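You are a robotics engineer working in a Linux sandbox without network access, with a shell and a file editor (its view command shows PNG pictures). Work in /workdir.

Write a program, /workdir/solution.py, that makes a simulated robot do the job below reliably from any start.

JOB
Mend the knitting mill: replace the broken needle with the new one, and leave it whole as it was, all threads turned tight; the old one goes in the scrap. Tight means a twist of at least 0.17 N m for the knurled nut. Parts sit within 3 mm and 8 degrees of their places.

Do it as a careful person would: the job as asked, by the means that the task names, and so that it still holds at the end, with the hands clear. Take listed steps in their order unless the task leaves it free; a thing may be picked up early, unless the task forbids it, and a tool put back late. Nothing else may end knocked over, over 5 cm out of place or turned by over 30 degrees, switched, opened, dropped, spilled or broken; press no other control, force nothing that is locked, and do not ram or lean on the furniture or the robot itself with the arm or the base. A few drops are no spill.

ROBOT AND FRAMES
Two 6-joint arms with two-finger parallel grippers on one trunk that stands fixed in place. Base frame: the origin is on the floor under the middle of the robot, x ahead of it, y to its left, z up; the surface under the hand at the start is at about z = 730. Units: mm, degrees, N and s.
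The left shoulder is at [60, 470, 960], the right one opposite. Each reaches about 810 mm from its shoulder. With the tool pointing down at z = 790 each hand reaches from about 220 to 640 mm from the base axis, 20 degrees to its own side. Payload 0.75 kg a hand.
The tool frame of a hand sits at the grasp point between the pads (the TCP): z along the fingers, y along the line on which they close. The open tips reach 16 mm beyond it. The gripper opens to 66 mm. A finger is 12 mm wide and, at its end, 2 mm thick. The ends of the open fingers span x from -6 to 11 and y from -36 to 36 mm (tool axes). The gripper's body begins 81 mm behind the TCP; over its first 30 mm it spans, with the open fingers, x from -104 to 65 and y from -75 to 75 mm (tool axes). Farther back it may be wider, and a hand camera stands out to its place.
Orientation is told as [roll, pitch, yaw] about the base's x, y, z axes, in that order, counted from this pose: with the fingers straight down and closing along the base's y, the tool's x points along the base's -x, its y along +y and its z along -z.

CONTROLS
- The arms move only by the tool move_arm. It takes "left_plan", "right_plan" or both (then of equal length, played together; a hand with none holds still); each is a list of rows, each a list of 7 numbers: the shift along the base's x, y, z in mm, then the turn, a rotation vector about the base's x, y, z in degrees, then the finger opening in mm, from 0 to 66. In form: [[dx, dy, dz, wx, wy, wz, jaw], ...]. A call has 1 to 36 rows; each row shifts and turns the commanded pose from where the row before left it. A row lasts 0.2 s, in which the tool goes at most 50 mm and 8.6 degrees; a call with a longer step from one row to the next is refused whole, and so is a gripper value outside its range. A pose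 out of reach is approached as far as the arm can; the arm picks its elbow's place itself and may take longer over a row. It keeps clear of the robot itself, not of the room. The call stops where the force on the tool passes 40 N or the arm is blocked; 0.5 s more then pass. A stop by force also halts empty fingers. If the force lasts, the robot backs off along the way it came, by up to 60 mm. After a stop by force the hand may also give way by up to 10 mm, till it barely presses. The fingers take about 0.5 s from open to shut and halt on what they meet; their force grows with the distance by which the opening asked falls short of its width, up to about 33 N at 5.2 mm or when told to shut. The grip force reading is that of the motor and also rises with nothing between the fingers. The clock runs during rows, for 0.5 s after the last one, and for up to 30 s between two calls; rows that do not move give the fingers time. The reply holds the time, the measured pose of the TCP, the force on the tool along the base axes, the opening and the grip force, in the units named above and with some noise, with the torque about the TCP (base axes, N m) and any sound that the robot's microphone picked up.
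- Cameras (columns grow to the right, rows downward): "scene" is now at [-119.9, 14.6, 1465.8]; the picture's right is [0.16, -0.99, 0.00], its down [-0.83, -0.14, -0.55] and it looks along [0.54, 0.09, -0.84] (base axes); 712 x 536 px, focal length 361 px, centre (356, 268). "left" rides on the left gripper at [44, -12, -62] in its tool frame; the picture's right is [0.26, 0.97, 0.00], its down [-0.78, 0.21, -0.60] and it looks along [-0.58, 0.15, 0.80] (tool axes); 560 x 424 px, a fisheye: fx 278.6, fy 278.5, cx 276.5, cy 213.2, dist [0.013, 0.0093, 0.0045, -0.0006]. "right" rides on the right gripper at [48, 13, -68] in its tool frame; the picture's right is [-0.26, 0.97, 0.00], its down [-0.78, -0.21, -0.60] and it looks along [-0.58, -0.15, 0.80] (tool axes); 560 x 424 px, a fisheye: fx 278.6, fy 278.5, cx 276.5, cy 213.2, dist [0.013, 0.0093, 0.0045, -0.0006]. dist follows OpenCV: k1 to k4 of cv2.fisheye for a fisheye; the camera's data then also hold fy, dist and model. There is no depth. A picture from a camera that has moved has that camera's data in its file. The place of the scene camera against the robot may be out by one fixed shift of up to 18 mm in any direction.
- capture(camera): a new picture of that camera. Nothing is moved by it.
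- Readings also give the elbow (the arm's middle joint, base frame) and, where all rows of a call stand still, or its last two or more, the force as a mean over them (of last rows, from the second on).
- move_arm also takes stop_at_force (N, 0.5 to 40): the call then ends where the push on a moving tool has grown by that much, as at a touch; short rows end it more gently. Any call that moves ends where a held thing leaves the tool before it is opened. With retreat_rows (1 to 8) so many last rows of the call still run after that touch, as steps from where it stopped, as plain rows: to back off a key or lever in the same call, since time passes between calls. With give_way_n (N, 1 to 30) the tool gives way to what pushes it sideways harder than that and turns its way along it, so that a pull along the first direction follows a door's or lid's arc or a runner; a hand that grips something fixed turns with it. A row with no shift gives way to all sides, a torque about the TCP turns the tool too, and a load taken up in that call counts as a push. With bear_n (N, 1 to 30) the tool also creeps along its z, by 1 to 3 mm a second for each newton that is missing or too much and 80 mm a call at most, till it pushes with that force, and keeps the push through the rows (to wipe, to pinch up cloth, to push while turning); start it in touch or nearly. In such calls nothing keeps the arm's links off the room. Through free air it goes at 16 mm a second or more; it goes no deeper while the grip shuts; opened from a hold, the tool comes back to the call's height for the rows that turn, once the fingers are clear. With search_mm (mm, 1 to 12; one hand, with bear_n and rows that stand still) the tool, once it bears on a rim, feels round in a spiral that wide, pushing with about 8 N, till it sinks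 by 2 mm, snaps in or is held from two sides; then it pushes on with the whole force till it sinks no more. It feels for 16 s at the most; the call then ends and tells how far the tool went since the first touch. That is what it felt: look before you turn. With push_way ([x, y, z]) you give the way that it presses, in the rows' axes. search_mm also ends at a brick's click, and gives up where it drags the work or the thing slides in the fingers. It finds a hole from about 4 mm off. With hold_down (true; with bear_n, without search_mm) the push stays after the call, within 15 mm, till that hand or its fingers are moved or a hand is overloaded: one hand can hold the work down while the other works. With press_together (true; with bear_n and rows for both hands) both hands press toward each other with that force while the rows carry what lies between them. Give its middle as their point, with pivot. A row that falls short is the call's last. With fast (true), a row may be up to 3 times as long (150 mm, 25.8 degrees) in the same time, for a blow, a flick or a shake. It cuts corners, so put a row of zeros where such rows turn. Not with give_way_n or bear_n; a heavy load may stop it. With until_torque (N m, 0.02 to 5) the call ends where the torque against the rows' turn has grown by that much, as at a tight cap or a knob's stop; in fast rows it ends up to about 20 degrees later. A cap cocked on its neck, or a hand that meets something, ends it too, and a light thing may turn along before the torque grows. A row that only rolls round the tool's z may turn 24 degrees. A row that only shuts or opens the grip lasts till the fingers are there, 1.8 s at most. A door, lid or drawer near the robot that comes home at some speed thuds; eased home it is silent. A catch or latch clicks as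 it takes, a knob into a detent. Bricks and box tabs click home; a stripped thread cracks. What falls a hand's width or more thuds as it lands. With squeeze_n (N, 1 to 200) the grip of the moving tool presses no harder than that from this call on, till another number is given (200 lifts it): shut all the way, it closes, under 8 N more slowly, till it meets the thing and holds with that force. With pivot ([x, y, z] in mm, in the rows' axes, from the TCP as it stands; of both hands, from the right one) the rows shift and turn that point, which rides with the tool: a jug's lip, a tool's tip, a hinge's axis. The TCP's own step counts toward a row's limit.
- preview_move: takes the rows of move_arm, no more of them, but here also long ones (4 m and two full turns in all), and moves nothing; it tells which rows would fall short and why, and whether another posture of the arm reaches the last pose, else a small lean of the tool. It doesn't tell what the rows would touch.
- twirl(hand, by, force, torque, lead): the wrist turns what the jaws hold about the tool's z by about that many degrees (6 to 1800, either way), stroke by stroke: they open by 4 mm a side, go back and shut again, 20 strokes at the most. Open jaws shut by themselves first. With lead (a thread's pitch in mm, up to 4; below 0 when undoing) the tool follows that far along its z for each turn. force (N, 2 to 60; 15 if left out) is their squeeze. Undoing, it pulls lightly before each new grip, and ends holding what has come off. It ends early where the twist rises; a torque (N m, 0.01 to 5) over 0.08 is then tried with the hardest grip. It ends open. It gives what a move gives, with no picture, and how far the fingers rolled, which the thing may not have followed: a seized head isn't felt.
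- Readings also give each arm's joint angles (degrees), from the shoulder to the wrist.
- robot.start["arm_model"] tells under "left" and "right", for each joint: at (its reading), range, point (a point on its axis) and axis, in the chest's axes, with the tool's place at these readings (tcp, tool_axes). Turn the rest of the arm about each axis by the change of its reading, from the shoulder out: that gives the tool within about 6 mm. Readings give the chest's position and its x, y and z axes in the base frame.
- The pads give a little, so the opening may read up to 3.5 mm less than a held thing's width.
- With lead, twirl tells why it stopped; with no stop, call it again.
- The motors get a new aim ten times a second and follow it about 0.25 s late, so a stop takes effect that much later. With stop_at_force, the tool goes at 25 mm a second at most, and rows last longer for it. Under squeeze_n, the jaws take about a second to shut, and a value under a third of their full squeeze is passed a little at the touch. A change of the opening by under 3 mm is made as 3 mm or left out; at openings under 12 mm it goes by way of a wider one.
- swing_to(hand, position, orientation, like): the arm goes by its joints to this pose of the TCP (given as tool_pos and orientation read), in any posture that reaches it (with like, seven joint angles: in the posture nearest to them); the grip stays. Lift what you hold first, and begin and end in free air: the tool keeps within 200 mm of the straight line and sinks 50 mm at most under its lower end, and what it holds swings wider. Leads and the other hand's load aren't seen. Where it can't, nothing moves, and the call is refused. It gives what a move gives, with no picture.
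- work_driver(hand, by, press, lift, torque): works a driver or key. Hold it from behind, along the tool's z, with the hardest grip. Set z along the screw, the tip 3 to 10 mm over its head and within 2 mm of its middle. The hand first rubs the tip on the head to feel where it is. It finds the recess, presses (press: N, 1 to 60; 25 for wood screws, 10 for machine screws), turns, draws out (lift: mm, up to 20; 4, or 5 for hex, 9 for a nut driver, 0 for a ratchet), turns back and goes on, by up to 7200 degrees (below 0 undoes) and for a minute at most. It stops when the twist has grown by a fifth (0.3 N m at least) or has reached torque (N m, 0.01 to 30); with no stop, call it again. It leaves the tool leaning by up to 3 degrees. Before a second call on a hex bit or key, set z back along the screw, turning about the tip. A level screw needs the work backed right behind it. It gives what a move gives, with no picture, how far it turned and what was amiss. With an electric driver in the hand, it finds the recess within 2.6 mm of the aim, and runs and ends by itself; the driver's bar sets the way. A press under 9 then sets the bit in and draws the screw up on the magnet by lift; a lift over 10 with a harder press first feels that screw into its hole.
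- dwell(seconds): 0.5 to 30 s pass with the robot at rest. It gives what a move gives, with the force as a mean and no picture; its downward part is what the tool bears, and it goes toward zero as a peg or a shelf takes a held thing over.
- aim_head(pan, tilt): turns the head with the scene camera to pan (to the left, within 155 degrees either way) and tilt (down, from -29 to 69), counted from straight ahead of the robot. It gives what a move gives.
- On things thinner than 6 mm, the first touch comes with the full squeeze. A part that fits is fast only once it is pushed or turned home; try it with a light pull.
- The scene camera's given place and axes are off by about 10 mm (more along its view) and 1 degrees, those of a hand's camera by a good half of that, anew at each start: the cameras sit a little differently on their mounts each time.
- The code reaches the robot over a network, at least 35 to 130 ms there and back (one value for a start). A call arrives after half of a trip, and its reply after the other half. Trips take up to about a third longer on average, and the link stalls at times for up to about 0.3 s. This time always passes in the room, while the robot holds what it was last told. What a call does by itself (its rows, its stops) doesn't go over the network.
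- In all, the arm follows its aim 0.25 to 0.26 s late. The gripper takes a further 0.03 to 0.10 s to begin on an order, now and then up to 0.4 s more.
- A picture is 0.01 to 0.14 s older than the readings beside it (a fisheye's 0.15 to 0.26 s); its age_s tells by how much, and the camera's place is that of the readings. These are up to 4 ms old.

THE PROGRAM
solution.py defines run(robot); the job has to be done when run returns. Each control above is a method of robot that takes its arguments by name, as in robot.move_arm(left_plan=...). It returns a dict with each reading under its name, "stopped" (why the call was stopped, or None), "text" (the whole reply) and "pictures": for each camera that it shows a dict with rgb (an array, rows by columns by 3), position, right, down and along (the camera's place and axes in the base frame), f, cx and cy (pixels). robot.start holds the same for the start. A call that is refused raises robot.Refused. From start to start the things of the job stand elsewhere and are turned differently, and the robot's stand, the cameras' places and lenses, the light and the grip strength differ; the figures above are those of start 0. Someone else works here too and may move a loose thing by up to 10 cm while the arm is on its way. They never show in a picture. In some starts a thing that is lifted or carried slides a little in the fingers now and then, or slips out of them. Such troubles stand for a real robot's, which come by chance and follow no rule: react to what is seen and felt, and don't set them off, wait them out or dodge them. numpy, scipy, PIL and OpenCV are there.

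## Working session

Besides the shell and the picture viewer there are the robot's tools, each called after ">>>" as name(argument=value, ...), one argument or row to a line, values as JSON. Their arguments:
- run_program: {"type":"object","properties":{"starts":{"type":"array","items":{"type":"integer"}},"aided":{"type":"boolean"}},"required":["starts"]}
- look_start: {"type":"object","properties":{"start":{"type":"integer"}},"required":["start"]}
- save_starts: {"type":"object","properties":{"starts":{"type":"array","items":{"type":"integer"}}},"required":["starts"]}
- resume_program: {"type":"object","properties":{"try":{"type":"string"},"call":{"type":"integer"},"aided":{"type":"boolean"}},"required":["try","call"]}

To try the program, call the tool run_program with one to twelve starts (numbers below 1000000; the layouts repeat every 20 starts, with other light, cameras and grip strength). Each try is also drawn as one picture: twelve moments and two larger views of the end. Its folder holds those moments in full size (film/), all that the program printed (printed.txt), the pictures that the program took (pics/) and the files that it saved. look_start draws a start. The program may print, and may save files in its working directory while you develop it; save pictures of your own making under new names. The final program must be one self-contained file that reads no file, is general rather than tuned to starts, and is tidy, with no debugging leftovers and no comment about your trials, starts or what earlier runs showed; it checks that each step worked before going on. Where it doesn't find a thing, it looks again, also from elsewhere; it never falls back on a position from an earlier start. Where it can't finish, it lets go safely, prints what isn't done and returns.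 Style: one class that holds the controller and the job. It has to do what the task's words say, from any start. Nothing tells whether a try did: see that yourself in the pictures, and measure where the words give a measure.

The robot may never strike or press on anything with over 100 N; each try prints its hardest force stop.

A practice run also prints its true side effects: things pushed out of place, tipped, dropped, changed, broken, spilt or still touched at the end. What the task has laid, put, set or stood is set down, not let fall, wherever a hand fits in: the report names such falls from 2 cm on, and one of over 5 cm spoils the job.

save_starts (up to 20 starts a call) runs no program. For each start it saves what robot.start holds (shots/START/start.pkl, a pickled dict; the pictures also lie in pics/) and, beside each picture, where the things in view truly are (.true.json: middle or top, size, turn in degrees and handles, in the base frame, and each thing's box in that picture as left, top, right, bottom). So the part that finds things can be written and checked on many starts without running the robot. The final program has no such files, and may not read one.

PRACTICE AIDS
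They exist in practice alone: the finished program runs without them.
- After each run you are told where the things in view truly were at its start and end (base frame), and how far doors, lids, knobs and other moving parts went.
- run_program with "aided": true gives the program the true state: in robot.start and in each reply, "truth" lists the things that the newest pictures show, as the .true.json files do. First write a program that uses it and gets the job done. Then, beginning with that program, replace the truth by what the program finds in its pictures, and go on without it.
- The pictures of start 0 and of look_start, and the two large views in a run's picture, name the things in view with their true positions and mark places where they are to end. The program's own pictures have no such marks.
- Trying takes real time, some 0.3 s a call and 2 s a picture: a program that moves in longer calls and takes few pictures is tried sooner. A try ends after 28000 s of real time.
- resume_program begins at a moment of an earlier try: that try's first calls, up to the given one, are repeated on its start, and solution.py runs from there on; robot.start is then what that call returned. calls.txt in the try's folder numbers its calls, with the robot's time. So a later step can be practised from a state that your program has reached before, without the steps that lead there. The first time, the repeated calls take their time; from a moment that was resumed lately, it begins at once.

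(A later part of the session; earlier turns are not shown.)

```bash
cd /workdir && cat src/e_move.py src/f_skill.py
```

```text
    # Moving

    def anchor(self, hand):
        """Set the robot's commanded pose, which it never tells, to a known one. The hand has to be in free air."""
        arm, q = self.arms[hand], self.joints(hand)
        T = forward(hand, q + lags(q).mean(0))
        place, angles = T[:3, 3].round(1), Rotation.from_matrix((T @ DOWN)[:3, :3]).as_euler("xyz", degrees=True).round(1)
        self.reply = self.robot.swing_to(hand=hand, position=place.tolist(), orientation=angles.tolist(),
                                         like=self.reply[hand + "_joint angles"])
        arm.command = pose(place, Rotation.from_euler("xyz", angles, degrees=True).as_matrix()) @ DOWN
        arm.lags, arm.adrift = np.zeros((2, 6)), False

    def play(self, hand, aims, rest=2, turn_step=8):
        """Send the tool through the poses of these joint aims; False if the robot stopped short."""
        arm, rows = self.arms[hand], []
        command = arm.command
        for goal in [forward(hand, aim) for aim in aims]:
            d = gap(command, goal)
            for remaining in range(int(max(norm(d[:3]) / 45, norm(d[3:]) / turn_step)) + 1, 0, -1):
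                rows.append((gap(command, goal) / remaining).round(1))
                command = moved(command, rows[-1])
        rows += [np.zeros(6)] * rest
        for plan in [rows[first:first + 36] for first in range(0, len(rows), 36)]:
            before = self.joints(hand)
            self.reply = self.robot.move_arm(**{hand + "_plan": [[*row.tolist(), arm.jaw] for row in plan]})
            self.sound = self.reply.get("heard") or self.sound
            self.doubt("arm", hand, 0.04 * np.sqrt(np.abs(self.joints(hand) - before) / [10, 10, 10, 10, 10, 100]))
            for row in plan:
                arm.command = moved(arm.command, row)
            if self.reply["stopped"] or "out of reach" in self.reply["text"]:
                for side in HANDS if self.reply["stopped"] else [hand]:
                    self.arms[side].command, self.arms[side].adrift = self.read(side), True
                return False
        return True

    def follow(self, hand, path, push=None, rest=2):
        """Lead the joints through true angles, with the aims set ahead by their lag and by a downward push."""
        arm, q, aims = self.arms[hand], self.joints(hand), []
        flex = -(push or 0) * jacobian(hand, path[-1], np.zeros(3))[2] * 0.18 / np.pi / STIFFNESS
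        for wanted in np.array(path) - arm.offset:
            turning = np.abs(wanted - q) > 0.05
            arm.way, q = np.where(turning, np.sign(wanted - q), arm.way), np.where(turning, wanted, q)
            sides = (1 + np.outer([-1, 1], arm.way)) / 2
            aims.append(wanted + (sides * (lags(wanted) + arm.lags)).sum(0) + flex)
        done = self.play(hand, aims, rest)
        if done and push is None:
            miss = (wanted - self.joints(hand)).clip(-1.5, 1.5)
            arm.lags = arm.lags + (0.2 + 0.8 * sides) * miss * np.where(np.abs(miss) > 0.5, 0.7, 0.35)
        return done

    def roll(self, hand, angle):
        """Turn the wrist alone to an angle."""
        aim = inverse(hand, self.arms[hand].command)
        angles = np.linspace(aim[5], angle, int(abs(angle - aim[5]) / 23) + 2)[1:]
        return self.play(hand, [np.r_[aim[:5], a] for a in angles], turn_step=23.5)

    def line(self, hand, T, step=20.0, push=None, rest=2):
        start = self.where(hand)
        d = gap(start, T)
        count = int(max(norm(d[:3]) / step, norm(d[3:]) / 6)) + 1
        path = [inverse(hand, moved(start, d * k / count)) for k in range(1, count + 1)]
        if leeway(path[-1]) < -4:
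            raise Trouble(f"the {hand} hand can't reach")
        return self.follow(hand, path, push=push, rest=rest)

    def reach(self, hand, T, tolerance, point=np.eye(4), tries=6):
        """Correct the tool's pose till a point that it carries is within the tolerance."""
        for _ in range(tries):
            miss = gap(self.where(hand) @ point, T @ point) * [1, 1, 0.4, 0.8, 0.8, 0.8]
            if max(norm(miss[:3]), norm(miss[3:])) < tolerance:
                return True
            self.line(hand, T)
        return False

    def jaws(self, hand, opening):
        self.arms[hand].jaw = float(opening)
        self.play(hand, [], rest=4)

    def room(self, hand, opening, ignore=(), carried=None, other=None):
        """A function that tells how far the hand at a pose, with what it carries, keeps from everything else."""
        carried = {name: self.things[name].T for name in self.parts_on(hand)} if carried is None else carried
        mine = [(finger_shape(opening) + palm_shape(), np.eye(4))] + [(self.things[n].shape, T) for n, T in carried.items()]
        fixed = [(thing.shape, self.where(name)) for name, thing in self.things.items()
                 if self.known(name) and name not in (*ignore, *carried) and thing.parent != hand]
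        if partner(hand) not in ignore:
            fixed.append((finger_shape(self.opening(partner(hand))) + palm_shape(), self.where(partner(hand))))
        fixed = [(shape, inv(T), put(T, skin(shape))) for shape, T in fixed + (other or [])]
        corners = np.concatenate([put(T, s.corners) for shape, T in mine for s in shape])

        def clearance(tool):
            tips, back = put(tool, corners), inv(tool)
            height = tips[:, 2] - TABLE_Z
            sheet = np.interp(tips[:, 1], GRID[1][1:], self.sheet) + 0.2 * height - tips[:, 0]
            least = distance(PLATFORM, tips, min(height.min(), np.maximum(sheet - 10, height - 280).min(), 60))
            for shape, into, points in fixed:
                least = distance(shape, put(into, tips), least)
                for own, T in mine:
                    least = distance(own, put(inv(T) @ back, points), least)
            return least
        return clearance

    def travel(self, hand, T, margin=18.0):
        """Go by the joints to a pose in free air, in as low an arch as keeps clear."""
        clearance = self.room(hand, max(self.opening(hand), self.arms[hand].jaw))
        if self.arms[hand].adrift and clearance(self.where(hand)) > 15:
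            self.anchor(hand)
        start, end = self.joints(hand) + self.arms[hand].offset, inverse(hand, T)
        if leeway(end) < -2:
            raise Trouble(f"the {hand} hand can't reach")
        margin = min(margin, clearance(self.where(hand)) - 3, clearance(T) - 3)
        for least, lift in product((margin, min(margin / 2, margin - 3)), (0, 8, 16, 26, 38)):
            count = int(max(np.abs(end - start) / [3.5, 3.5, 5, 6, 6, 6]) + lift / 3) + 2
            s = np.linspace(0, 1, count + 1)[1:, None]
            path = start + (end - start) * (s - np.sin(2 * np.pi * s) / 8) - lift * np.sin(np.pi * s) * np.eye(6)[1]
            if all(clearance(forward(hand, q)) > least for q in path[::-2]):
                if not self.follow(hand, path):
                    raise Trouble(f"the {hand} arm was stopped on its way")
                return
        raise Trouble(f"the {hand} hand has no clear way")

    def withdraw(self, hand):
        """Take a hand to its own side, out of the other's way and out of the head's view."""
        side = np.sign(SHOULDER[hand][1])
        T = flat(290, 400 * side, 1010, -15 * side) @ DOWN
        if norm(gap(self.where(hand), T)[:3]) > 40:
            self.travel(hand, T)

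    def face(self, hand, target, away, swing=0):
        """Point the hand at a place, so that its camera has a clear view of it."""
        clearance = self.room(hand, 66)
        for extra in (0, 40, 90):
            for lean in (0, 12, 24, 36, 48, 60):
                T = flat(*target, bearing(hand, target)) @ turn("y", -lean) @ turn("z", swing) @ DOWN @ pose((0, 0, -away - extra))
                if leeway(inverse(hand, T)) > 12 and clearance(T) > 45:
                    return self.travel(hand, T)
        raise Trouble(f"the {hand} hand has no place to look from")

    # Planning

    @staticmethod
    def ease(hand, T, lift):
        """How comfortably a hand takes a pose, backs away and rises from it, or minus infinity if it can't."""
        if put(T, FINGERS)[:, 2].min() < TABLE_Z:
            return -np.inf
        q = inverse(hand, T)
        least = min(leeway(q), leeway(inverse(hand, raised(T, lift))), leeway(inverse(hand, T @ pose((0, 0, -50)))) + 3, 24)
        return least - 25 * T[2, 2] - abs(q[5]) / 30 if least > 3 else -np.inf

    def holds(self, name, parent=None, goals=(), count=4, taker=None):
        """Some ways to take a part and bring it to one of these poses on a parent, the best first.

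        A taker is a hand that gets the part from the other one.
        """
        thing, ways, found = self.things[name], [], []
        start, base = self.where(name), self.where(parent) if parent else np.eye(4)
        others = [*thing.spare, *thing.pinches * (thing.parent is None and not taker)] * (parent != "mill")
        grasps = [(G, 0) for G in thing.grasps] + [(G, 50) for G in others]
        for hand in [taker] if taker else [thing.parent] if thing.parent in HANDS else HANDS:
            clearance, held = self.room(hand, thing.opening, (name, partner(hand)), {}), thing.parent == hand and not taker
            for G, flaw in [(inv(thing.T), 0)] if held else grasps:
                first = [] if held or taker else [start @ G]
                merit = min((self.ease(hand, T, thing.clear + 25) for T in first), default=99)
                for goal in (goals or [None]) if merit > -np.inf else ():
                    last = [] if goal is None else [base @ goal @ G]
                    flatness = 0 if goal is None else 40 * (1 - abs(goal[2, 2]))
                    least = min([merit] + [self.ease(hand, T, thing.clear + 25) for T in last])
                    ways.append((least + flatness - flaw, hand, G, goal, first + last, clearance))
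        for merit, hand, G, goal, tools, clearance in sorted(ways, key=lambda way: -way[0]):
            if merit == -np.inf or sum(way.merit >= merit + 20 for way in found) >= count:
                break
            if any(way.hand == hand and way.G is G for way in found):
                continue
            space = min((clearance(T @ pose((0, 0, -back))) for T in tools for back in (0, 15)), default=5)
            if space > 0.5:
                found.append(Record(merit=merit + 4 * min(space, 5), hand=hand, G=G, goal=goal))
        return sorted(found, key=lambda way: -way.merit)

    def meeting(self, name, giver, taker):
        """A pose of a part in the air at which it can pass from one grasp to another, or None."""
        body = finger_shape(self.things[name].opening) + palm_shape()
        between, points = inv(giver.G) @ taker.G, skin(body)
        for T in (between, between @ pose((0, 0, -25)), pose((0, 0, 25)) @ between):
            if any(distance(body, put(D, points), 4) < 3.5 for D in (T, inv(T))):
                return None
        turns = Rotation.random(20000, self.rng).as_matrix()
        inward = [(turns @ way.G[:3, 2]) @ unit(np.array([1, -2 * np.sign(SHOULDER[way.hand][1]), -2])) for way in (giver, taker)]
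        places = [pose((self.rng.uniform(340, 440), self.rng.uniform(-80, 80), 1000), R)
                  for R in turns[np.argsort(-np.minimum(*inward))[:200]]]
        merits = [min(self.ease(way.hand, P @ way.G, 0) for way in (giver, taker)) for P in places]
        return places[np.argmax(merits)] if max(merits) > 0 else None

    def relay(self, name, parent, goals):
        """Ways in which the hands hold a part in turn, till one of them can bring it to its goal."""
        def extended(way, chains):
            for taker, *later in chains:
                meeting = self.meeting(name, way, taker) if taker.hand != way.hand else None
                if meeting is not None:
                    return [way, Record(**vars(taker), meeting=meeting), *later]

        ends = [way for hand in HANDS for way in self.holds(name, parent, goals, 99, hand)]
        starts, chains = self.holds(name, count=99), [[way] for way in sorted(ends, key=lambda way: -way.merit)]
        for _ in range(3):
            for chain in filter(None, (extended(way, chains) for way in starts)):
                return chain
            ways = [Record(hand=hand, G=G) for hand in HANDS for G in self.things[name].spare]
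            chains = list(filter(None, (extended(way, chains) for way in ways)))
        return []

    def presses(self, hand, point):
        """Poses in which a hand's shut fingers bear on a point of the mill, the best first."""
        clearance, point, found = self.room(hand, 0, [partner(hand)]), put(self.where("mill"), point), []
        for swing, lean, roll in product((-30, 0, 30), (5, 20, 35, 50, 65), (-40, 0, 40)):
            T = grasp(point, bearing(hand, point) + swing, lean) @ turn("z", roll)
            tips = put(T, FINGERS)
            T = pose(point - tips[tips[:, 2] < tips[:, 2].min() + 1].mean(0)) @ T
            if self.ease(hand, T, 40) > -np.inf and clearance(raised(T, 8)) > 5.5:
                found.append((self.ease(hand, T, 40), T))
        return [T for _, T in sorted(found, key=lambda way: -way[0])]

    def with_helper(self, name, ways):
        """The way to take a part that leaves the other hand the best place to hold the mill down, and that place."""
        body, found = finger_shape(self.things[name].opening) + palm_shape(), []
        points = {hand: [(abs(angle), T) for angle in (-30, -45, -60, 65, -75, 78, -105, 105, -118, 120)
                         for T in self.presses(partner(hand), put(turn("z", angle), (69, 0, 90)))]
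                  for hand in {way.hand for way in ways}}
        for way in ways:
            tool = self.where(name) @ way.G
            swept = [(body, T) for T in (tool, raised(tool, 40), tool @ pose((0, 0, -45)))]
            clearance = self.room(partner(way.hand), 0, [*self.things, way.hand], other=swept)
            angle, T = next(((angle, T) for angle, T in points[way.hand] if clearance(T) > 16), (None, None))
            if angle:
                found.append((way.merit - angle / 3, way, inv(self.where("mill")) @ T))
        if not found:
            raise Trouble(f"the hands can't hold the mill and the {name}")
        return max(found, key=lambda choice: choice[0])[1:]

    def footprint(self, name, T):
        points, middle = skin(self.things[name].shape)[::5], corners_of(self.things[name].shape).mean(0)
        return put(T, np.r_[points, (points[::3] + middle) / 2, [middle]])[:, :2]

    def elbow_room(self, name, spared=()):
        """A function that tells how far a part at a pose keeps from all else on the table and from the table's ends."""
        others = [self.footprint(n, self.where(n)) for n, thing in self.things.items()
                  if n != name and self.known(n) and thing.parent not in HANDS]
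        away = ndimage.distance_transform_edt(np.histogram2d(*np.concatenate(others + list(spared)).T, GRID)[0] == 0)
        away = CELL * np.minimum(away, 3 * ndimage.distance_transform_edt(np.pad(self.table, 1))[1:-1, 1:-1])
        own = np.c_[self.footprint(name, np.eye(4)), np.zeros(len(self.footprint(name, np.eye(4))))]
        return lambda T: away[tuple(np.digitize(put(T, own)[:, k], GRID[k][1:-1]) for k in (0, 1))].min()

    def parking(self, name):
        """A way to take a part and to set it on the table, well away from all else and from the ring's place."""
        thing, now = self.things[name], self.where(name)
        ring_follows = name in NUTS and self.things["ring"].parent == "mill"
        room = self.elbow_room(name, [self.footprint("ring", self.parking("ring").goal)] if ring_follows else [])
        for (lay, rest), way in product(thing.lays, self.holds(name, count=12)):
            clearance, found = self.room(way.hand, thing.opening, (name, partner(way.hand)), {}), []
            for x, y, swing in product(range(280, 541, 20), range(-500, 501, 20), (-40, -20, 0, 20, 40)):
                shift = bearing(way.hand, np.array([x, y, 0])) - bearing(way.hand, now[:3, 3])
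                P = flat(x, y, TABLE_Z, heading(now @ inv(lay)) + shift + swing)
                if room(P @ rest) > 20:
                    merit = min(room(P @ rest), 70) / 2.5 - norm(P[:2, 3] - now[:2, 3]) / 40 + min(x - 340, 0) / 6
                    found.append((merit + self.ease(way.hand, P @ lay @ way.G, 60), P))
            for merit, P in sorted(found, key=lambda place: -place[0]):
                if merit > -np.inf and clearance(raised(P @ lay @ way.G, 20)) > 20:
                    way.goal, way.rest = P @ lay, P @ rest
                    return way
        raise Trouble(f"there is no room on the table for the {name}")

    # Handling

    def root(self, name):
        parent = self.things[name].parent
        return self.root(parent) if parent in self.things else name

    def look(self, hand, *names):
        for name in self.parts_on(hand):
            self.check_grip(hand, name)
        shot = self.capture(hand)
        for name in names:
            if not self.sight(shot, name):
                raise Trouble(f"the {name} isn't where it was")

    def close_in(self, hand, name, G, opening):
        """Bring the hand before a pose on a thing, and look at the thing from there."""
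        if self.where(partner(hand))[2, 3] < 990 and self.arms[partner(hand)].jaw:
            self.withdraw(partner(hand))
        self.arms[hand].jaw = float(opening)
        for _ in range(3):
            T = self.where(name) @ G @ pose((0, 0, -45))
            self.travel(hand, T)
            self.look(hand, self.root(name))
            if norm(gap(T, self.where(name) @ G @ pose((0, 0, -45)))[:3]) < 12:
                return

    def holding(self, hand, name):
        return min(abs(self.opening(hand) - width) for width in self.things[name].widths) < 2.5

    def check_grip(self, hand, name):
        if not self.holding(hand, name):
            raise Trouble(f"the {name} isn't between the fingers")

    def take_over(self, hand, name, G):
        """Note that the fingers have shut on a part, which squares it but for its place between the pads."""
        off = untwist(inv(self.where(name) @ G) @ self.where(hand)) * [1, 0, 1, 0, 1, 0]
        self.loosen(self.root(name), 1, 0.5)
        self.settle(name, hand, inv(G @ twist(off)))
        self.doubt("thing", name, [0.5, 0.3, 0.5, 0.7, 1, 0.7], G)

    def grip(self, hand, name, G):
        self.close_in(hand, name, G, self.things[name].opening)
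        T = self.where(name) @ G
        self.reach(hand, T @ pose((0, 0, -30)), 1.3)
        self.line(hand, T, step=8)
        self.reach(hand, T, 1.0, tries=3)
        if put(T, FINGERS)[:, 2].min() < TABLE_Z + 1.2:
            self.line(hand, raised(T, -3), push=0)
        self.jaws(hand, 0)
        self.check_grip(hand, name)

    def touch(self, hand, P):
        """Set the shut fingers on the mill, at a pose in its frame."""
        self.close_in(hand, "mill", raised(P, 25) @ pose((0, 0, 25)), 0)
        self.reach(hand, raised(self.where("mill") @ P, 10), 1.3)
        self.line(hand, raised(self.where("mill") @ P, -2), push=0)
        self.loosen("mill", 1, 0.5)

    def press(self, hand, P, force):
        """Bear on the mill at a pose in its frame; False if the robot's own force limit ended that."""
        done = self.line(hand, raised(self.where("mill") @ P, -2), push=force, rest=4)
        if norm(gap(self.where("mill") @ P, self.where(hand))[:3]) > 8:
            raise Trouble(f"the {hand} hand slid off the mill")
        return done

    def hold_down(self, hand, P, force):
        while not self.press(hand, P, force) and force > 2:
            force -= 2

    def lift_off(self, hand):
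        """Take the fingers off what they press on, and away."""
        self.line(hand, raised(self.where(hand), 30), push=0)
        self.arms[hand].jaw = 30.0
        self.withdraw(hand)

    def draw(self, hand, name, P, height, most):
        """Pull a part straight up to a height over the pose P, harder only while it stays put."""
        start, helper, pull, now = self.where(hand), self.where(partner(hand)), 0.0, gap(P, self.where(name))[2]
        while now < height:
            step = np.clip(height + 2 - now, 6, 12 if now > 3.5 else 6)
            self.line(hand, raised(P, now + step) @ inv(self.things[name].T), push=-pull)
            before, now = now, gap(P, self.where(name))[2]
            pull = 0.0 if now - before > 3 else pull + 2.0
            if pull > most or gap(helper, self.where(partner(hand)))[2] > 2.5:
                self.line(hand, start, push=0)
                return False
        return True

    def rise(self, hand, name, seat):
        """Lead the ring up along the needles, well centred, since it would catch under their hooks."""
        thing = self.things[name]
        for height in range(thing.mouth + 4, thing.clear, 11):
            self.look(hand, "mill", name)
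            self.reach(hand, self.where("mill") @ raised(seat, height) @ inv(thing.T), 0.9, thing.T)
        self.line(hand, raised(self.where(hand), 20))

    def lift(self, hand, name, G, most=8):
        """Take the gripped part off the place where it is."""
        thing = self.things[name]
        parent, T = thing.parent, thing.T
        self.take_over(hand, name, G)
        if not self.draw(hand, name, self.where(name), thing.mouth if parent else 8, most):
            self.settle(name, parent, T)
            return False
        thing.seats = [(parent, T)] if parent else []
        if parent == "mill":
            self.rise(hand, name, T)
        else:
            self.line(hand, raised(self.where(hand), 20))
        self.check_grip(hand, name)
        return True

    def pick_up(self, name, way):
        if self.things[name].parent not in HANDS:
            self.grip(way.hand, name, way.G)
            if not self.lift(way.hand, name, way.G):
                raise Trouble(f"the {name} won't come")

    def hand_over(self, name, way):
        giver, thing = partner(way.hand), self.things[name]
        self.withdraw(way.hand)
        self.travel(giver, way.meeting @ inv(thing.T))
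        self.check_grip(giver, name)
        self.grip(way.hand, name, way.G)
        self.take_over(way.hand, name, way.G)
        self.jaws(giver, thing.opening)
        self.line(giver, self.where(giver) @ pose((0, 0, -50)), step=10)
        self.withdraw(giver)
        self.check_grip(way.hand, name)

    def fetch(self, name, parent=None, goals=()):
        """Get a part into a hand that can bring it to one of these poses on a parent."""
        stands = self.things[name].parent is None and self.where(name)[2, 2] > 0.9
        ways = self.holds(name, parent, goals)[:1] or not stands and self.relay(name, parent, goals)
        if not ways:
            self.park(name)
            ways = self.holds(name, parent, goals)[:1] or self.relay(name, parent, goals)
        if not ways:
            raise Trouble(f"no hand can carry the {name}")
        self.pick_up(name, ways[0])
        for way in ways[1:]:
            self.hand_over(name, way)
        return ways[-1]

    def sink(self, hand, name, P, height, most, mouth=-99):
        """Lower a part to a height over the pose P, pushing harder only while it stays put.

        Below the mouth of a seat, the part is left to find its own way.
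        """
        push, now = 0.0, gap(P, self.where(name))[:3]
        while now[2] > height + 1:
            aim = pose((*(0.7 * now[:2] * (now[2] < mouth - 3)), now[2] - np.clip(now[2] - height, 4, 7)))
            self.line(hand, aim @ P @ inv(self.things[name].T), push=push)
            self.check_grip(hand, name)
            before, now = now, gap(P, self.where(name))[:3]
            push += 2.0 * (before[2] - now[2] < 1.5)
            if push > most:
                return False
        return True

    def enter(self, hand, name, seat):
        """Lead a part into the mouth of its seat on the mill, feeling round it if need be."""
        thing = self.things[name]
        thing.seats.append(("mill", seat))

        def tool(T, height):
            return self.where("mill") @ raised(T, height) @ inv(thing.T)

        self.travel(hand, tool(seat, thing.clear + 16))
        self.look(hand, "mill", name)
        if thing.clear > thing.mouth:
            self.reach(hand, tool(seat, thing.clear + 5), 1.2, thing.T)
        for attempt in range(10):
            shifted = pose(0.8 * np.sqrt(max(attempt - 1, 0)) * turn("z", 137 * attempt)[:3, 0]) @ seat
            self.line(hand, tool(shifted, thing.mouth + 5))
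            self.look(hand, "mill", name)
            self.reach(hand, tool(shifted, thing.mouth + 4), 0.9, thing.T)
            if self.sink(hand, name, self.where("mill") @ shifted, thing.inside, 2, thing.mouth):
                return
            self.loosen(name, 3, 3)
        raise Trouble(f"the {name} won't go into its seat")

    def let_go(self, hand, name, parent, T, sigma=np.zeros(6)):
        self.line(hand, self.where(hand), push=0)
        self.jaws(hand, self.things[name].opening)
        self.settle(name, parent, T, sigma)
        self.line(hand, self.where(hand) @ pose((0, 0, -45)), step=10)

    def seat(self, hand, name, seat, most=4, tolerance=3):
        """Put the part in the hand into its seat, let go, and see that it sits there."""
        self.enter(hand, name, seat)
        self.sink(hand, name, self.where("mill") @ seat, 1, most, self.things[name].mouth)
        self.let_go(hand, name, "mill", seat, [1, 1, 2, 1, 1, 1])
        self.look(hand, "mill", name)
        off = untwist(inv(seat) @ self.things[name].T)
        if norm(off[:3]) > tolerance or norm(off[3:]) > 5:
            raise Trouble(f"the {name} doesn't sit in its place")
        self.settle(name, "mill", seat)

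    def park(self, name):
        """Stand a part on a free place of the table."""
        thing, way = self.things[name], self.parking(name)
        hand, P = way.hand, way.goal
        self.pick_up(name, way)
        self.travel(hand, raised(P @ inv(thing.T), 25))
        self.look(hand, name)
        self.line(hand, raised(P @ inv(thing.T), 7))
        self.sink(hand, name, P, -2, 0)
        off = gap(P, self.where(name))
        self.let_go(hand, name, None, moved(way.rest, off * [1, 1, 0, 0, 0, 1]))
        self.loosen(name, 1.5, 2)
        thing.seats = []
        self.look(hand, name)

    def over_nut(self, name):
        """Bring a hand's open fingers round a nut on its stud; tell which hand that is."""
        for way in self.holds(name, count=1):
            self.close_in(way.hand, name, way.G, self.things[name].opening)
            self.line(way.hand, self.where(name) @ way.G, step=8)
            return way.hand
        raise Trouble(f"no hand can turn the {name}")

    def regrip(self, hand, name, wrist):
        """Open the fingers round a nut, wind the wrist to an angle, centre them on the nut and shut them again."""
        self.jaws(hand, self.things[name].opening)
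        self.roll(hand, wrist)
        self.look(hand, "mill")
        T = forward(hand, np.r_[inverse(hand, self.where(name) @ self.things[name].grasps[0])[:5], wrist])
        if norm(gap(self.where(hand), T)[:2]) > 7:
            raise Trouble("the mill has moved")
        self.reach(hand, T, 1.2, tries=3)
        self.jaws(hand, 0)
        self.check_grip(hand, name)

    def nut_height(self, name):
        return self.things[name].T[2, 3] - HOME[name][2, 3]

    def turn_nut(self, hand, name, wrist):
        """Turn the gripped nut till the wrist is at an angle, and note how high that leaves it on its thread."""
        before = self.joints(hand)[5]
        self.roll(hand, wrist)
        height = self.nut_height(name) - PITCH * (self.joints(hand)[5] - before) / 360
        self.things[name].T = raised(HOME[name], np.clip(height, 0, THREAD))
        self.loosen("mill", 1, 0.5)

    def tighten(self, hand, name):
        """Turn the gripped nut on for a stroke, in ever smaller steps as it comes home; True once it is tight.

        A twist that stays firm without rising counts too: it is as much as the fingers and the mill's feet can bear.
        """
        twists = [0.0] * 8
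        while self.joints(hand)[5] < STROKE - 5:
            step = 2 if twists[-1] > SNUG else max(12, 360 * (self.nut_height(name) - 1) / PITCH)
            self.turn_nut(hand, name, min(inverse(hand, self.arms[hand].command)[5] + step, STROKE))
            twists.append(self.reply[hand + "_moment"][2])
            if np.median(twists[-3:]) > TIGHT or np.mean(twists[-8:]) > FIRM:
                return True
        return False

    def get_clear(self, hand):
        """Back a hand away from the work, with the part that it still holds."""
        for name in self.parts_on(hand):
            if not self.holding(hand, name):
                self.lose(name)
        if self.room(hand, self.opening(hand))(self.where(hand)) < 25:
            if not self.parts_on(hand):
                self.jaws(hand, min(self.opening(hand) + 10, 66))
                self.line(hand, raised(self.where(hand), 5) @ pose((0, 0, -45)), step=10, push=0)
            for name in self.parts_on(hand):
                seats = [self.where(parent) @ T for parent, T in self.things[name].seats[-1:] if self.known(parent)]
                P = next((P for P in seats if norm(gap(P, self.where(name))[:2]) < 6), self.where(name))
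                if not self.draw(hand, name, P, gap(P, self.where(name))[2] + 35, 6):
                    self.let_go(hand, name, "mill", inv(self.where("mill")) @ self.where(name), [2, 2, 2, 2, 2, 2])
        self.withdraw(hand)
```

```bash
cd /workdir && cat src/g_job.py; cat dev/build.py; cat dev/v.py; ls dev
```

```text
    # Finding

    def overview(self, pan):
        if abs(self.reply["head pan, tilt"][0] - pan) + abs(self.reply["head pan, tilt"][1] - 54) > 2:
            self.reply = self.robot.aim_head(pan=pan, tilt=54)
            self.reply = self.robot.dwell(seconds=0.5)
        if self.latest is None or self.latest[0] != self.reply["t"]:
            self.latest = self.reply["t"], self.capture("scene")
        return self.latest[1]

    def find(self, name):
        """Look for a large thing with the head, first where it was, then all over the table."""
        headings = list(heading(self.where(name)) + np.arange(-60, 61, 30)) if self.known(name) and name == "mill" else ()
        for pan in (0, 20, -20):
            if self.known(name) and self.sight(self.overview(pan), name) or self.spot(self.overview(pan), name, headings):
                return
        raise Trouble(f"the {name} isn't to be seen")

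    def map_table(self):
        """Note where the head sees the bare table or things that it knows, and where the sheet stands behind them."""
        shot = self.overview(0)
        cells = np.stack(np.meshgrid(*[edges[1:] - CELL / 2 for edges in GRID], TABLE_Z, indexing="ij"), -1)[:, :, 0]
        C = put(inv(self.viewpoint(shot)), cells)
        colour = cast(self.split(shot, None)[1], unit(C.reshape(-1, 3)))[1].reshape(C.shape[:2])
        green = sample(colour_map(shot, GREEN, 1.5), project(shot.lens, C)) > 0.4
        self.table = ndimage.binary_closing(green | (colour != GREEN) & (colour != FINGER), iterations=3)
        ends = np.where(self.table, cells[..., 0], 0).max(0)
        self.sheet = np.where(ndimage.minimum_filter1d(ends, 21) > 450, ends, 800)

    def orange_slots(self, shot):
        stems = np.array([put(slot_pose(k), [(-2, 0, z) for z in range(48, 72, 3)]) for k in range(12)])
        C = put(self.seen_from(shot, "mill"), stems)
        image = ndimage.maximum_filter(colour_map(shot, ORANGE, 0.5), 3)
        return (sample(image, project(shot.lens, C)) * in_view(shot, C)).mean(1)

    def middle(self, name):
        return put(self.where(name), corners_of(self.things[name].shape).mean(0))

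    def inspect(self, point, away):
        """Take a close picture of a place with the nearer hand."""
        hand = min(HANDS, key=lambda h: norm(point - SHOULDER[h]) + 999 * len(self.parts_on(h)))
        self.withdraw(partner(hand))
        self.arms[hand].jaw = 60.0
        self.face(hand, point, away, 30)
        return self.capture(hand)

    def lose(self, name):
        self.things[name].last = self.where(name) if self.known(name) else self.things[name].last
        self.things[name].parent = self.things[name].T = None

    def in_tray(self, shot):
        floor = put(self.seen_from(shot, "tray"), np.mgrid[-56:57, -37:38, 6:7].reshape(3, -1).T)
        orange = sample(colour_map(shot, ORANGE, 0.5), project(shot.lens, floor)[None])[0] * in_view(shot, floor)
        return (orange > 0.6).sum() > 60

    def locate(self, name):
        """Look for a part with the hands: in its seats, round its last place, and then farther and farther off."""
        thing = self.things[name]
        seats = ([(thing.parent, thing.T)] if thing.parent and self.known(name) else []) + thing.seats[:-3:-1]
        self.lose(name)
        for parent, T in seats:
            self.settle(name, parent, T, [1, 1, 4, 2, 2, 2])
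            shot = self.inspect(self.middle(name), 70)
            if self.sight(shot, parent) and self.sight(shot, name):
                return
            thing.parent = thing.T = None
        if name == "old needle" and self.in_tray(self.inspect(self.middle("tray"), 90)):
            thing.parent = "tray"
            return
        places = sorted(product((220, 340, 460), range(-360, 361, 180)), key=lambda xy: norm(xy - thing.last[:2, 3]))
        for xy in [thing.last[:2, 3]] + places:
            if self.spot(self.inspect(np.r_[xy, TABLE_Z], 170), name) and self.spot(self.inspect(self.middle(name), 70), name):
                return
        raise Trouble(f"the {name} isn't to be found")

    def recover(self, name):
        """Get the hands clear after a mishap, and find out how things stand now."""
        for hand in sorted(HANDS, key=lambda h: not self.parts_on(h)):
            self.get_clear(hand)
        if self.slot is not None:
            for large in ("mill", "tray", "stand"):
                self.find(large)
            if self.things[name].parent in HANDS:
                self.loosen(name, 8, 5)
            else:
                self.locate(name)

    # The job

    def survey(self, name):
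        """Find the things and the broken needle, and learn how the arms and their cameras truly stand."""
        for hand in HANDS:
            self.sight(self.capture(hand), hand)
        for hand in HANDS:
            self.withdraw(hand)
        for part, T in HOME.items():
            self.settle(part, "mill", T)
        self.settle("new needle", "stand", IN_STAND)
        for large in ("mill", "tray", "stand"):
            self.find(large)
        votes = np.zeros(12)
        for hand in HANDS:
            for swing, opening in ((-35, 24), (45, 50)):
                self.arms[hand].jaw = float(opening)
                self.face(hand, put(self.where("mill"), (0, 0, 100)), 140, swing)
                shot = self.capture(hand)
                self.sight(shot, hand)
                if self.sight(shot, "mill"):
                    votes += self.orange_slots(shot)
            self.withdraw(hand)
        if votes.max() < 0.5:
            raise Trouble(f"the {name} isn't to be seen")
        self.map_table()
        self.slot = slot_pose(votes.argmax())
        self.things["mill"].shape = mill_shape(votes.argmax())
        self.settle(name, "mill", self.slot)

    def turn_guide_aside(self, name):
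        """Pull the yarn guide, with the other hand on the mill, and park it in its socket, turned away from the ring."""
        seats = [HOME[name] @ turn("z", a) for a in (90, -90)]
        if self.things[name].parent == "mill" and abs(heading(self.things[name].T)) < 45:
            way, P = self.with_helper(name, self.holds(name, "mill", seats, 12))
            helper, lever = partner(way.hand), (78 + put(P, (0, 0, 16))[0]) / 176
            self.touch(helper, P)
            self.hold_down(helper, P, HOLDS[0])
            self.grip(way.hand, name, way.G)
            for push in HOLDS:
                if push > HOLDS[0]:
                    self.hold_down(helper, P, push)
                if self.lift(way.hand, name, way.G, 5 + push * lever):
                    break
            else:
                raise Trouble("the guide won't come")
            self.lift_off(helper)
        way = self.fetch(name, "mill", seats)
        self.seat(way.hand, name, way.goal, 2, 5)

    def undo_nut(self, name):
        thing = self.things[name]
        if thing.parent == "mill":
            hand = self.over_nut(name)
            for _ in range(12):
                self.regrip(hand, name, STROKE)
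                self.turn_nut(hand, name, -STROKE)
                if self.nut_height(name) > THREAD - 0.1:
                    G = flat(0, 0, 0, heading(inv(self.where(name)) @ self.where(hand) @ DOWN)) @ thing.grasps[0]
                    if self.lift(hand, name, G, 2):
                        break
            else:
                raise Trouble(f"the {name} won't come off")
        if thing.parent in HANDS:
            self.park(name)

    def take_ring_off(self, name):
        if self.things[name].parent:
            self.park(name)

    def scrap_needle(self, name):
        """Lower the broken needle into the tray, as flat as the hand allows, and let go."""
        thing = self.things[name]
        if thing.parent == "tray":
            return
        way = self.fetch(name, "tray", [flat(0, 0, 3, end + yaw) @ T for T, _ in thing.lays
                                        for end in (0, 180) for yaw in range(-60, 61, 20)])
        hand = way.hand
        self.travel(hand, raised(self.where("tray") @ way.goal @ inv(thing.T), 50))
        self.look(hand, "tray", name)
        P = self.where("tray") @ way.goal
        self.line(hand, raised(P @ inv(thing.T), 8))
        self.sink(hand, name, P, -2, 0)
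        self.let_go(hand, name, "tray", way.goal)
        self.lose(name)
        if not self.in_tray(self.capture(hand)):
            raise Trouble(f"the {name} isn't in the tray")
        thing.parent = "tray"

    def fit_needle(self, name):
        thing = self.things[name]
        if thing.parent == "stand":
            shot, fits = self.inspect(self.middle(name), 80), []
            for yaw in (0, 180):
                thing.T = IN_STAND @ turn("z", yaw)
                fits.append((self.measure(shot, "stand", *self.expected(shot, "stand")).share, yaw))
            thing.T = IN_STAND @ turn("z", max(fits)[1])
            if not self.sight(shot, "stand"):
                raise Trouble("the stand isn't where it was")
        self.seat(self.fetch(name, "mill", [self.slot]).hand, name, self.slot)

    def fit_ring(self, name):
        """Put the ring back, if possible the same way round, though both its halves look alike."""
        seats = [HOME[name], HOME[name] @ turn("z", 180)]
        way = self.fetch(name, "mill", seats[:1] if self.holds(name, "mill", seats[:1]) else seats)
        self.seat(way.hand, name, way.goal)

    def do_up_nut(self, name):
        """Start a nut on its stud, run it down and turn it tight."""
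        if self.things[name].parent == "mill":
            self.settle(name, "mill", raised(HOME[name], np.clip(self.nut_height(name) - 1, 0, THREAD)))
            hand = self.over_nut(name)
        else:
            way = self.fetch(name, "mill", [HOME[name] @ turn("z", a) for a in range(0, 360, 30)])
            hand = way.hand
            self.enter(hand, name, way.goal)
            self.settle(name, "mill", raised(HOME[name], THREAD))
            self.turn_nut(hand, name, STROKE)
        for _ in range(10):
            self.regrip(hand, name, -STROKE)
            if self.tighten(hand, name):
                break
        else:
            raise Trouble(f"the {name} won't get tight")
        self.let_go(hand, name, "mill", HOME[name], [0.3, 0.3, 3, 0.5, 0.5, 0])
        self.look(hand, "mill", name)
        if self.nut_height(name) > 2.5:
            raise Trouble(f"the {name} isn't down")
        self.settle(name, "mill", HOME[name])

    def snap_home(self, name):
        """Press on the guide till it snaps, right over its axis, since it binds otherwise."""
        top = put(HOME[name], (0, 0, 62))
        ways = [(self.ease(hand, T, 40), hand, T) for hand in HANDS for T in self.presses(hand, top)[:1]]
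        if not ways:
            raise Trouble(f"no hand can press the {name}")
        _, hand, T = max(ways, key=lambda way: way[0])
        P = inv(self.where("mill")) @ T
        self.touch(hand, P)
        for push in range(4, 21, 2):
            if not self.press(hand, P, push) or "snap" in self.sound:
                break
        self.lift_off(hand)
        if "snap" not in self.sound:
            raise Trouble(f"the {name} won't snap home")

    def fit_guide(self, name):
        thing = self.things[name]
        if thing.parent != "mill" or norm(gap(HOME[name], thing.T)) > 8:
            self.seat(self.fetch(name, "mill", [HOME[name]]).hand, name, HOME[name], 2, 5)
        if "snap" not in self.sound:
            self.snap_home(name)
        self.doubt("thing", name, [0.5, 0.5, 2, 0.5, 0.5, 0.5])
        shot = self.inspect(self.middle(name), 70)
        if not (self.sight(shot, "mill") and self.sight(shot, name)) or norm(gap(HOME[name], thing.T)[:3]) > 3:
            raise Trouble(f"the {name} isn't home")

    def attempt(self, step, name):
        """Do a step, and after a mishap look again and try once more."""
        for tries in range(8):
            try:
                if tries:
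                    self.recover(name)
                step(name)
                return True
            except (Trouble, self.robot.Refused) as trouble:
                print(f"{step.__name__}: {trouble}")
        return False

    def leave(self, hand):
        """Set down what a hand still holds, and take it away."""
        self.get_clear(hand)
        for name in self.parts_on(hand):
            self.park(name)
        self.withdraw(hand)

    def work(self):
        steps = [(self.survey, "old needle"), (self.turn_guide_aside, "guide"), *[(self.undo_nut, nut) for nut in NUTS],
                 (self.take_ring_off, "ring"), (self.scrap_needle, "old needle"), (self.fit_needle, "new needle"),
                 (self.fit_ring, "ring"), *[(self.do_up_nut, nut) for nut in NUTS], (self.fit_guide, "guide")]
        while steps and self.attempt(*steps[0]):
            steps.pop(0)
        for hand in HANDS:
            try:
                self.leave(hand)
            except (Trouble, self.robot.Refused) as trouble:
                print(f"leave: {trouble}")
        for step, name in steps:
            print(f"Not done: {step.__name__.replace('_', ' ')} ({name})")
        if not steps:
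            print("The mill is mended.")


def run(robot):
    Mender(robot).work()
# build.py script [run mark [k]]
import sys,glob,pickle,base64,zlib,ast
src=''.join(open(f).read() for f in sorted(glob.glob('/workdir/src/[a-z]_*.py')))+open('/workdir/dev/wrap.py').read()+open(sys.argv[1]).read()
if len(sys.argv)>2:
    f=sorted(glob.glob(f'/workdir/runs/{sys.argv[2]}*/log.pkl'))[0]
    log=pickle.load(open(f,'rb')); ms=[x for x in log['marks'] if x[0]==sys.argv[3] or str(x[1])==sys.argv[3]]
    tag,n,st=ms[int(sys.argv[4]) if len(sys.argv)>4 else 0]
    src+='\n_RESUME[:]=[%d,%r]\n'%(n,base64.b64encode(zlib.compress(pickle.dumps(st))).decode())
    src+='_SKIP[:]=%r\n'%([x[0] for x in log['marks'] if x[1]<=n]+log.get('skip',[]))
    print('resume',f.split('/')[-2],'call',n)
ast.parse(src); open('/workdir/solution.py','w').write(src)
from tools import *
# v.py run idx cols scale [names|-] [crop]
log=load(sys.argv[1]); idx=[i for i in eval(sys.argv[2]) if i<len(log['shots'])]; ims=[]
for i in idx:
    m,shot=revive(log,i); names=sys.argv[5].split(',') if len(sys.argv)>5 else [n for n in dict.fromkeys(f[0] for f in log['shots'][i]['fits'])]
    names=[n for n in names if n!='-']
    im=overlay(m,shot,names,float(sys.argv[4]),raw=True)
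    if len(sys.argv)>6:
        x0,x1,y0,y1=[int(v*float(sys.argv[4])) for v in eval(sys.argv[6])]; im=im[y0:y1,x0:x1]
    ims.append(im)
mont(ims,'tmp/a.png',int(sys.argv[3]),1,idx)
ba.py
base.py
build.py
build.sh
ed.py
ex.py
f1.py
fit.py
full.py
g.py
id2.py
id3.py
id4.py
id5.py
id6.py
ident.py
lay.py
lay2.py
lay3.py
mock.py
model.py
mont.py
plot.py
s1.py
s2.py
s3.py
s4.py
s5.py
s6.py
s7.py
s8.py
s_drop.py
s_press.py
t1.py
t10.py
t11.py
t12.py
t13.py
t14.py
t15.py
t16.py
t2.py
t3.py
t30.py
t31.py
t32.py
t33.py
t34.py
t35.py
t36.py
t37.py
t38.py
t4.py
t40.py
t41.py
t42.py
t5.py
t50.py
t51.py
t52.py
t53.py
t6.py
t7.py
tools.py
v.py
vis.py
wrap.py
x1.py
z.py
```

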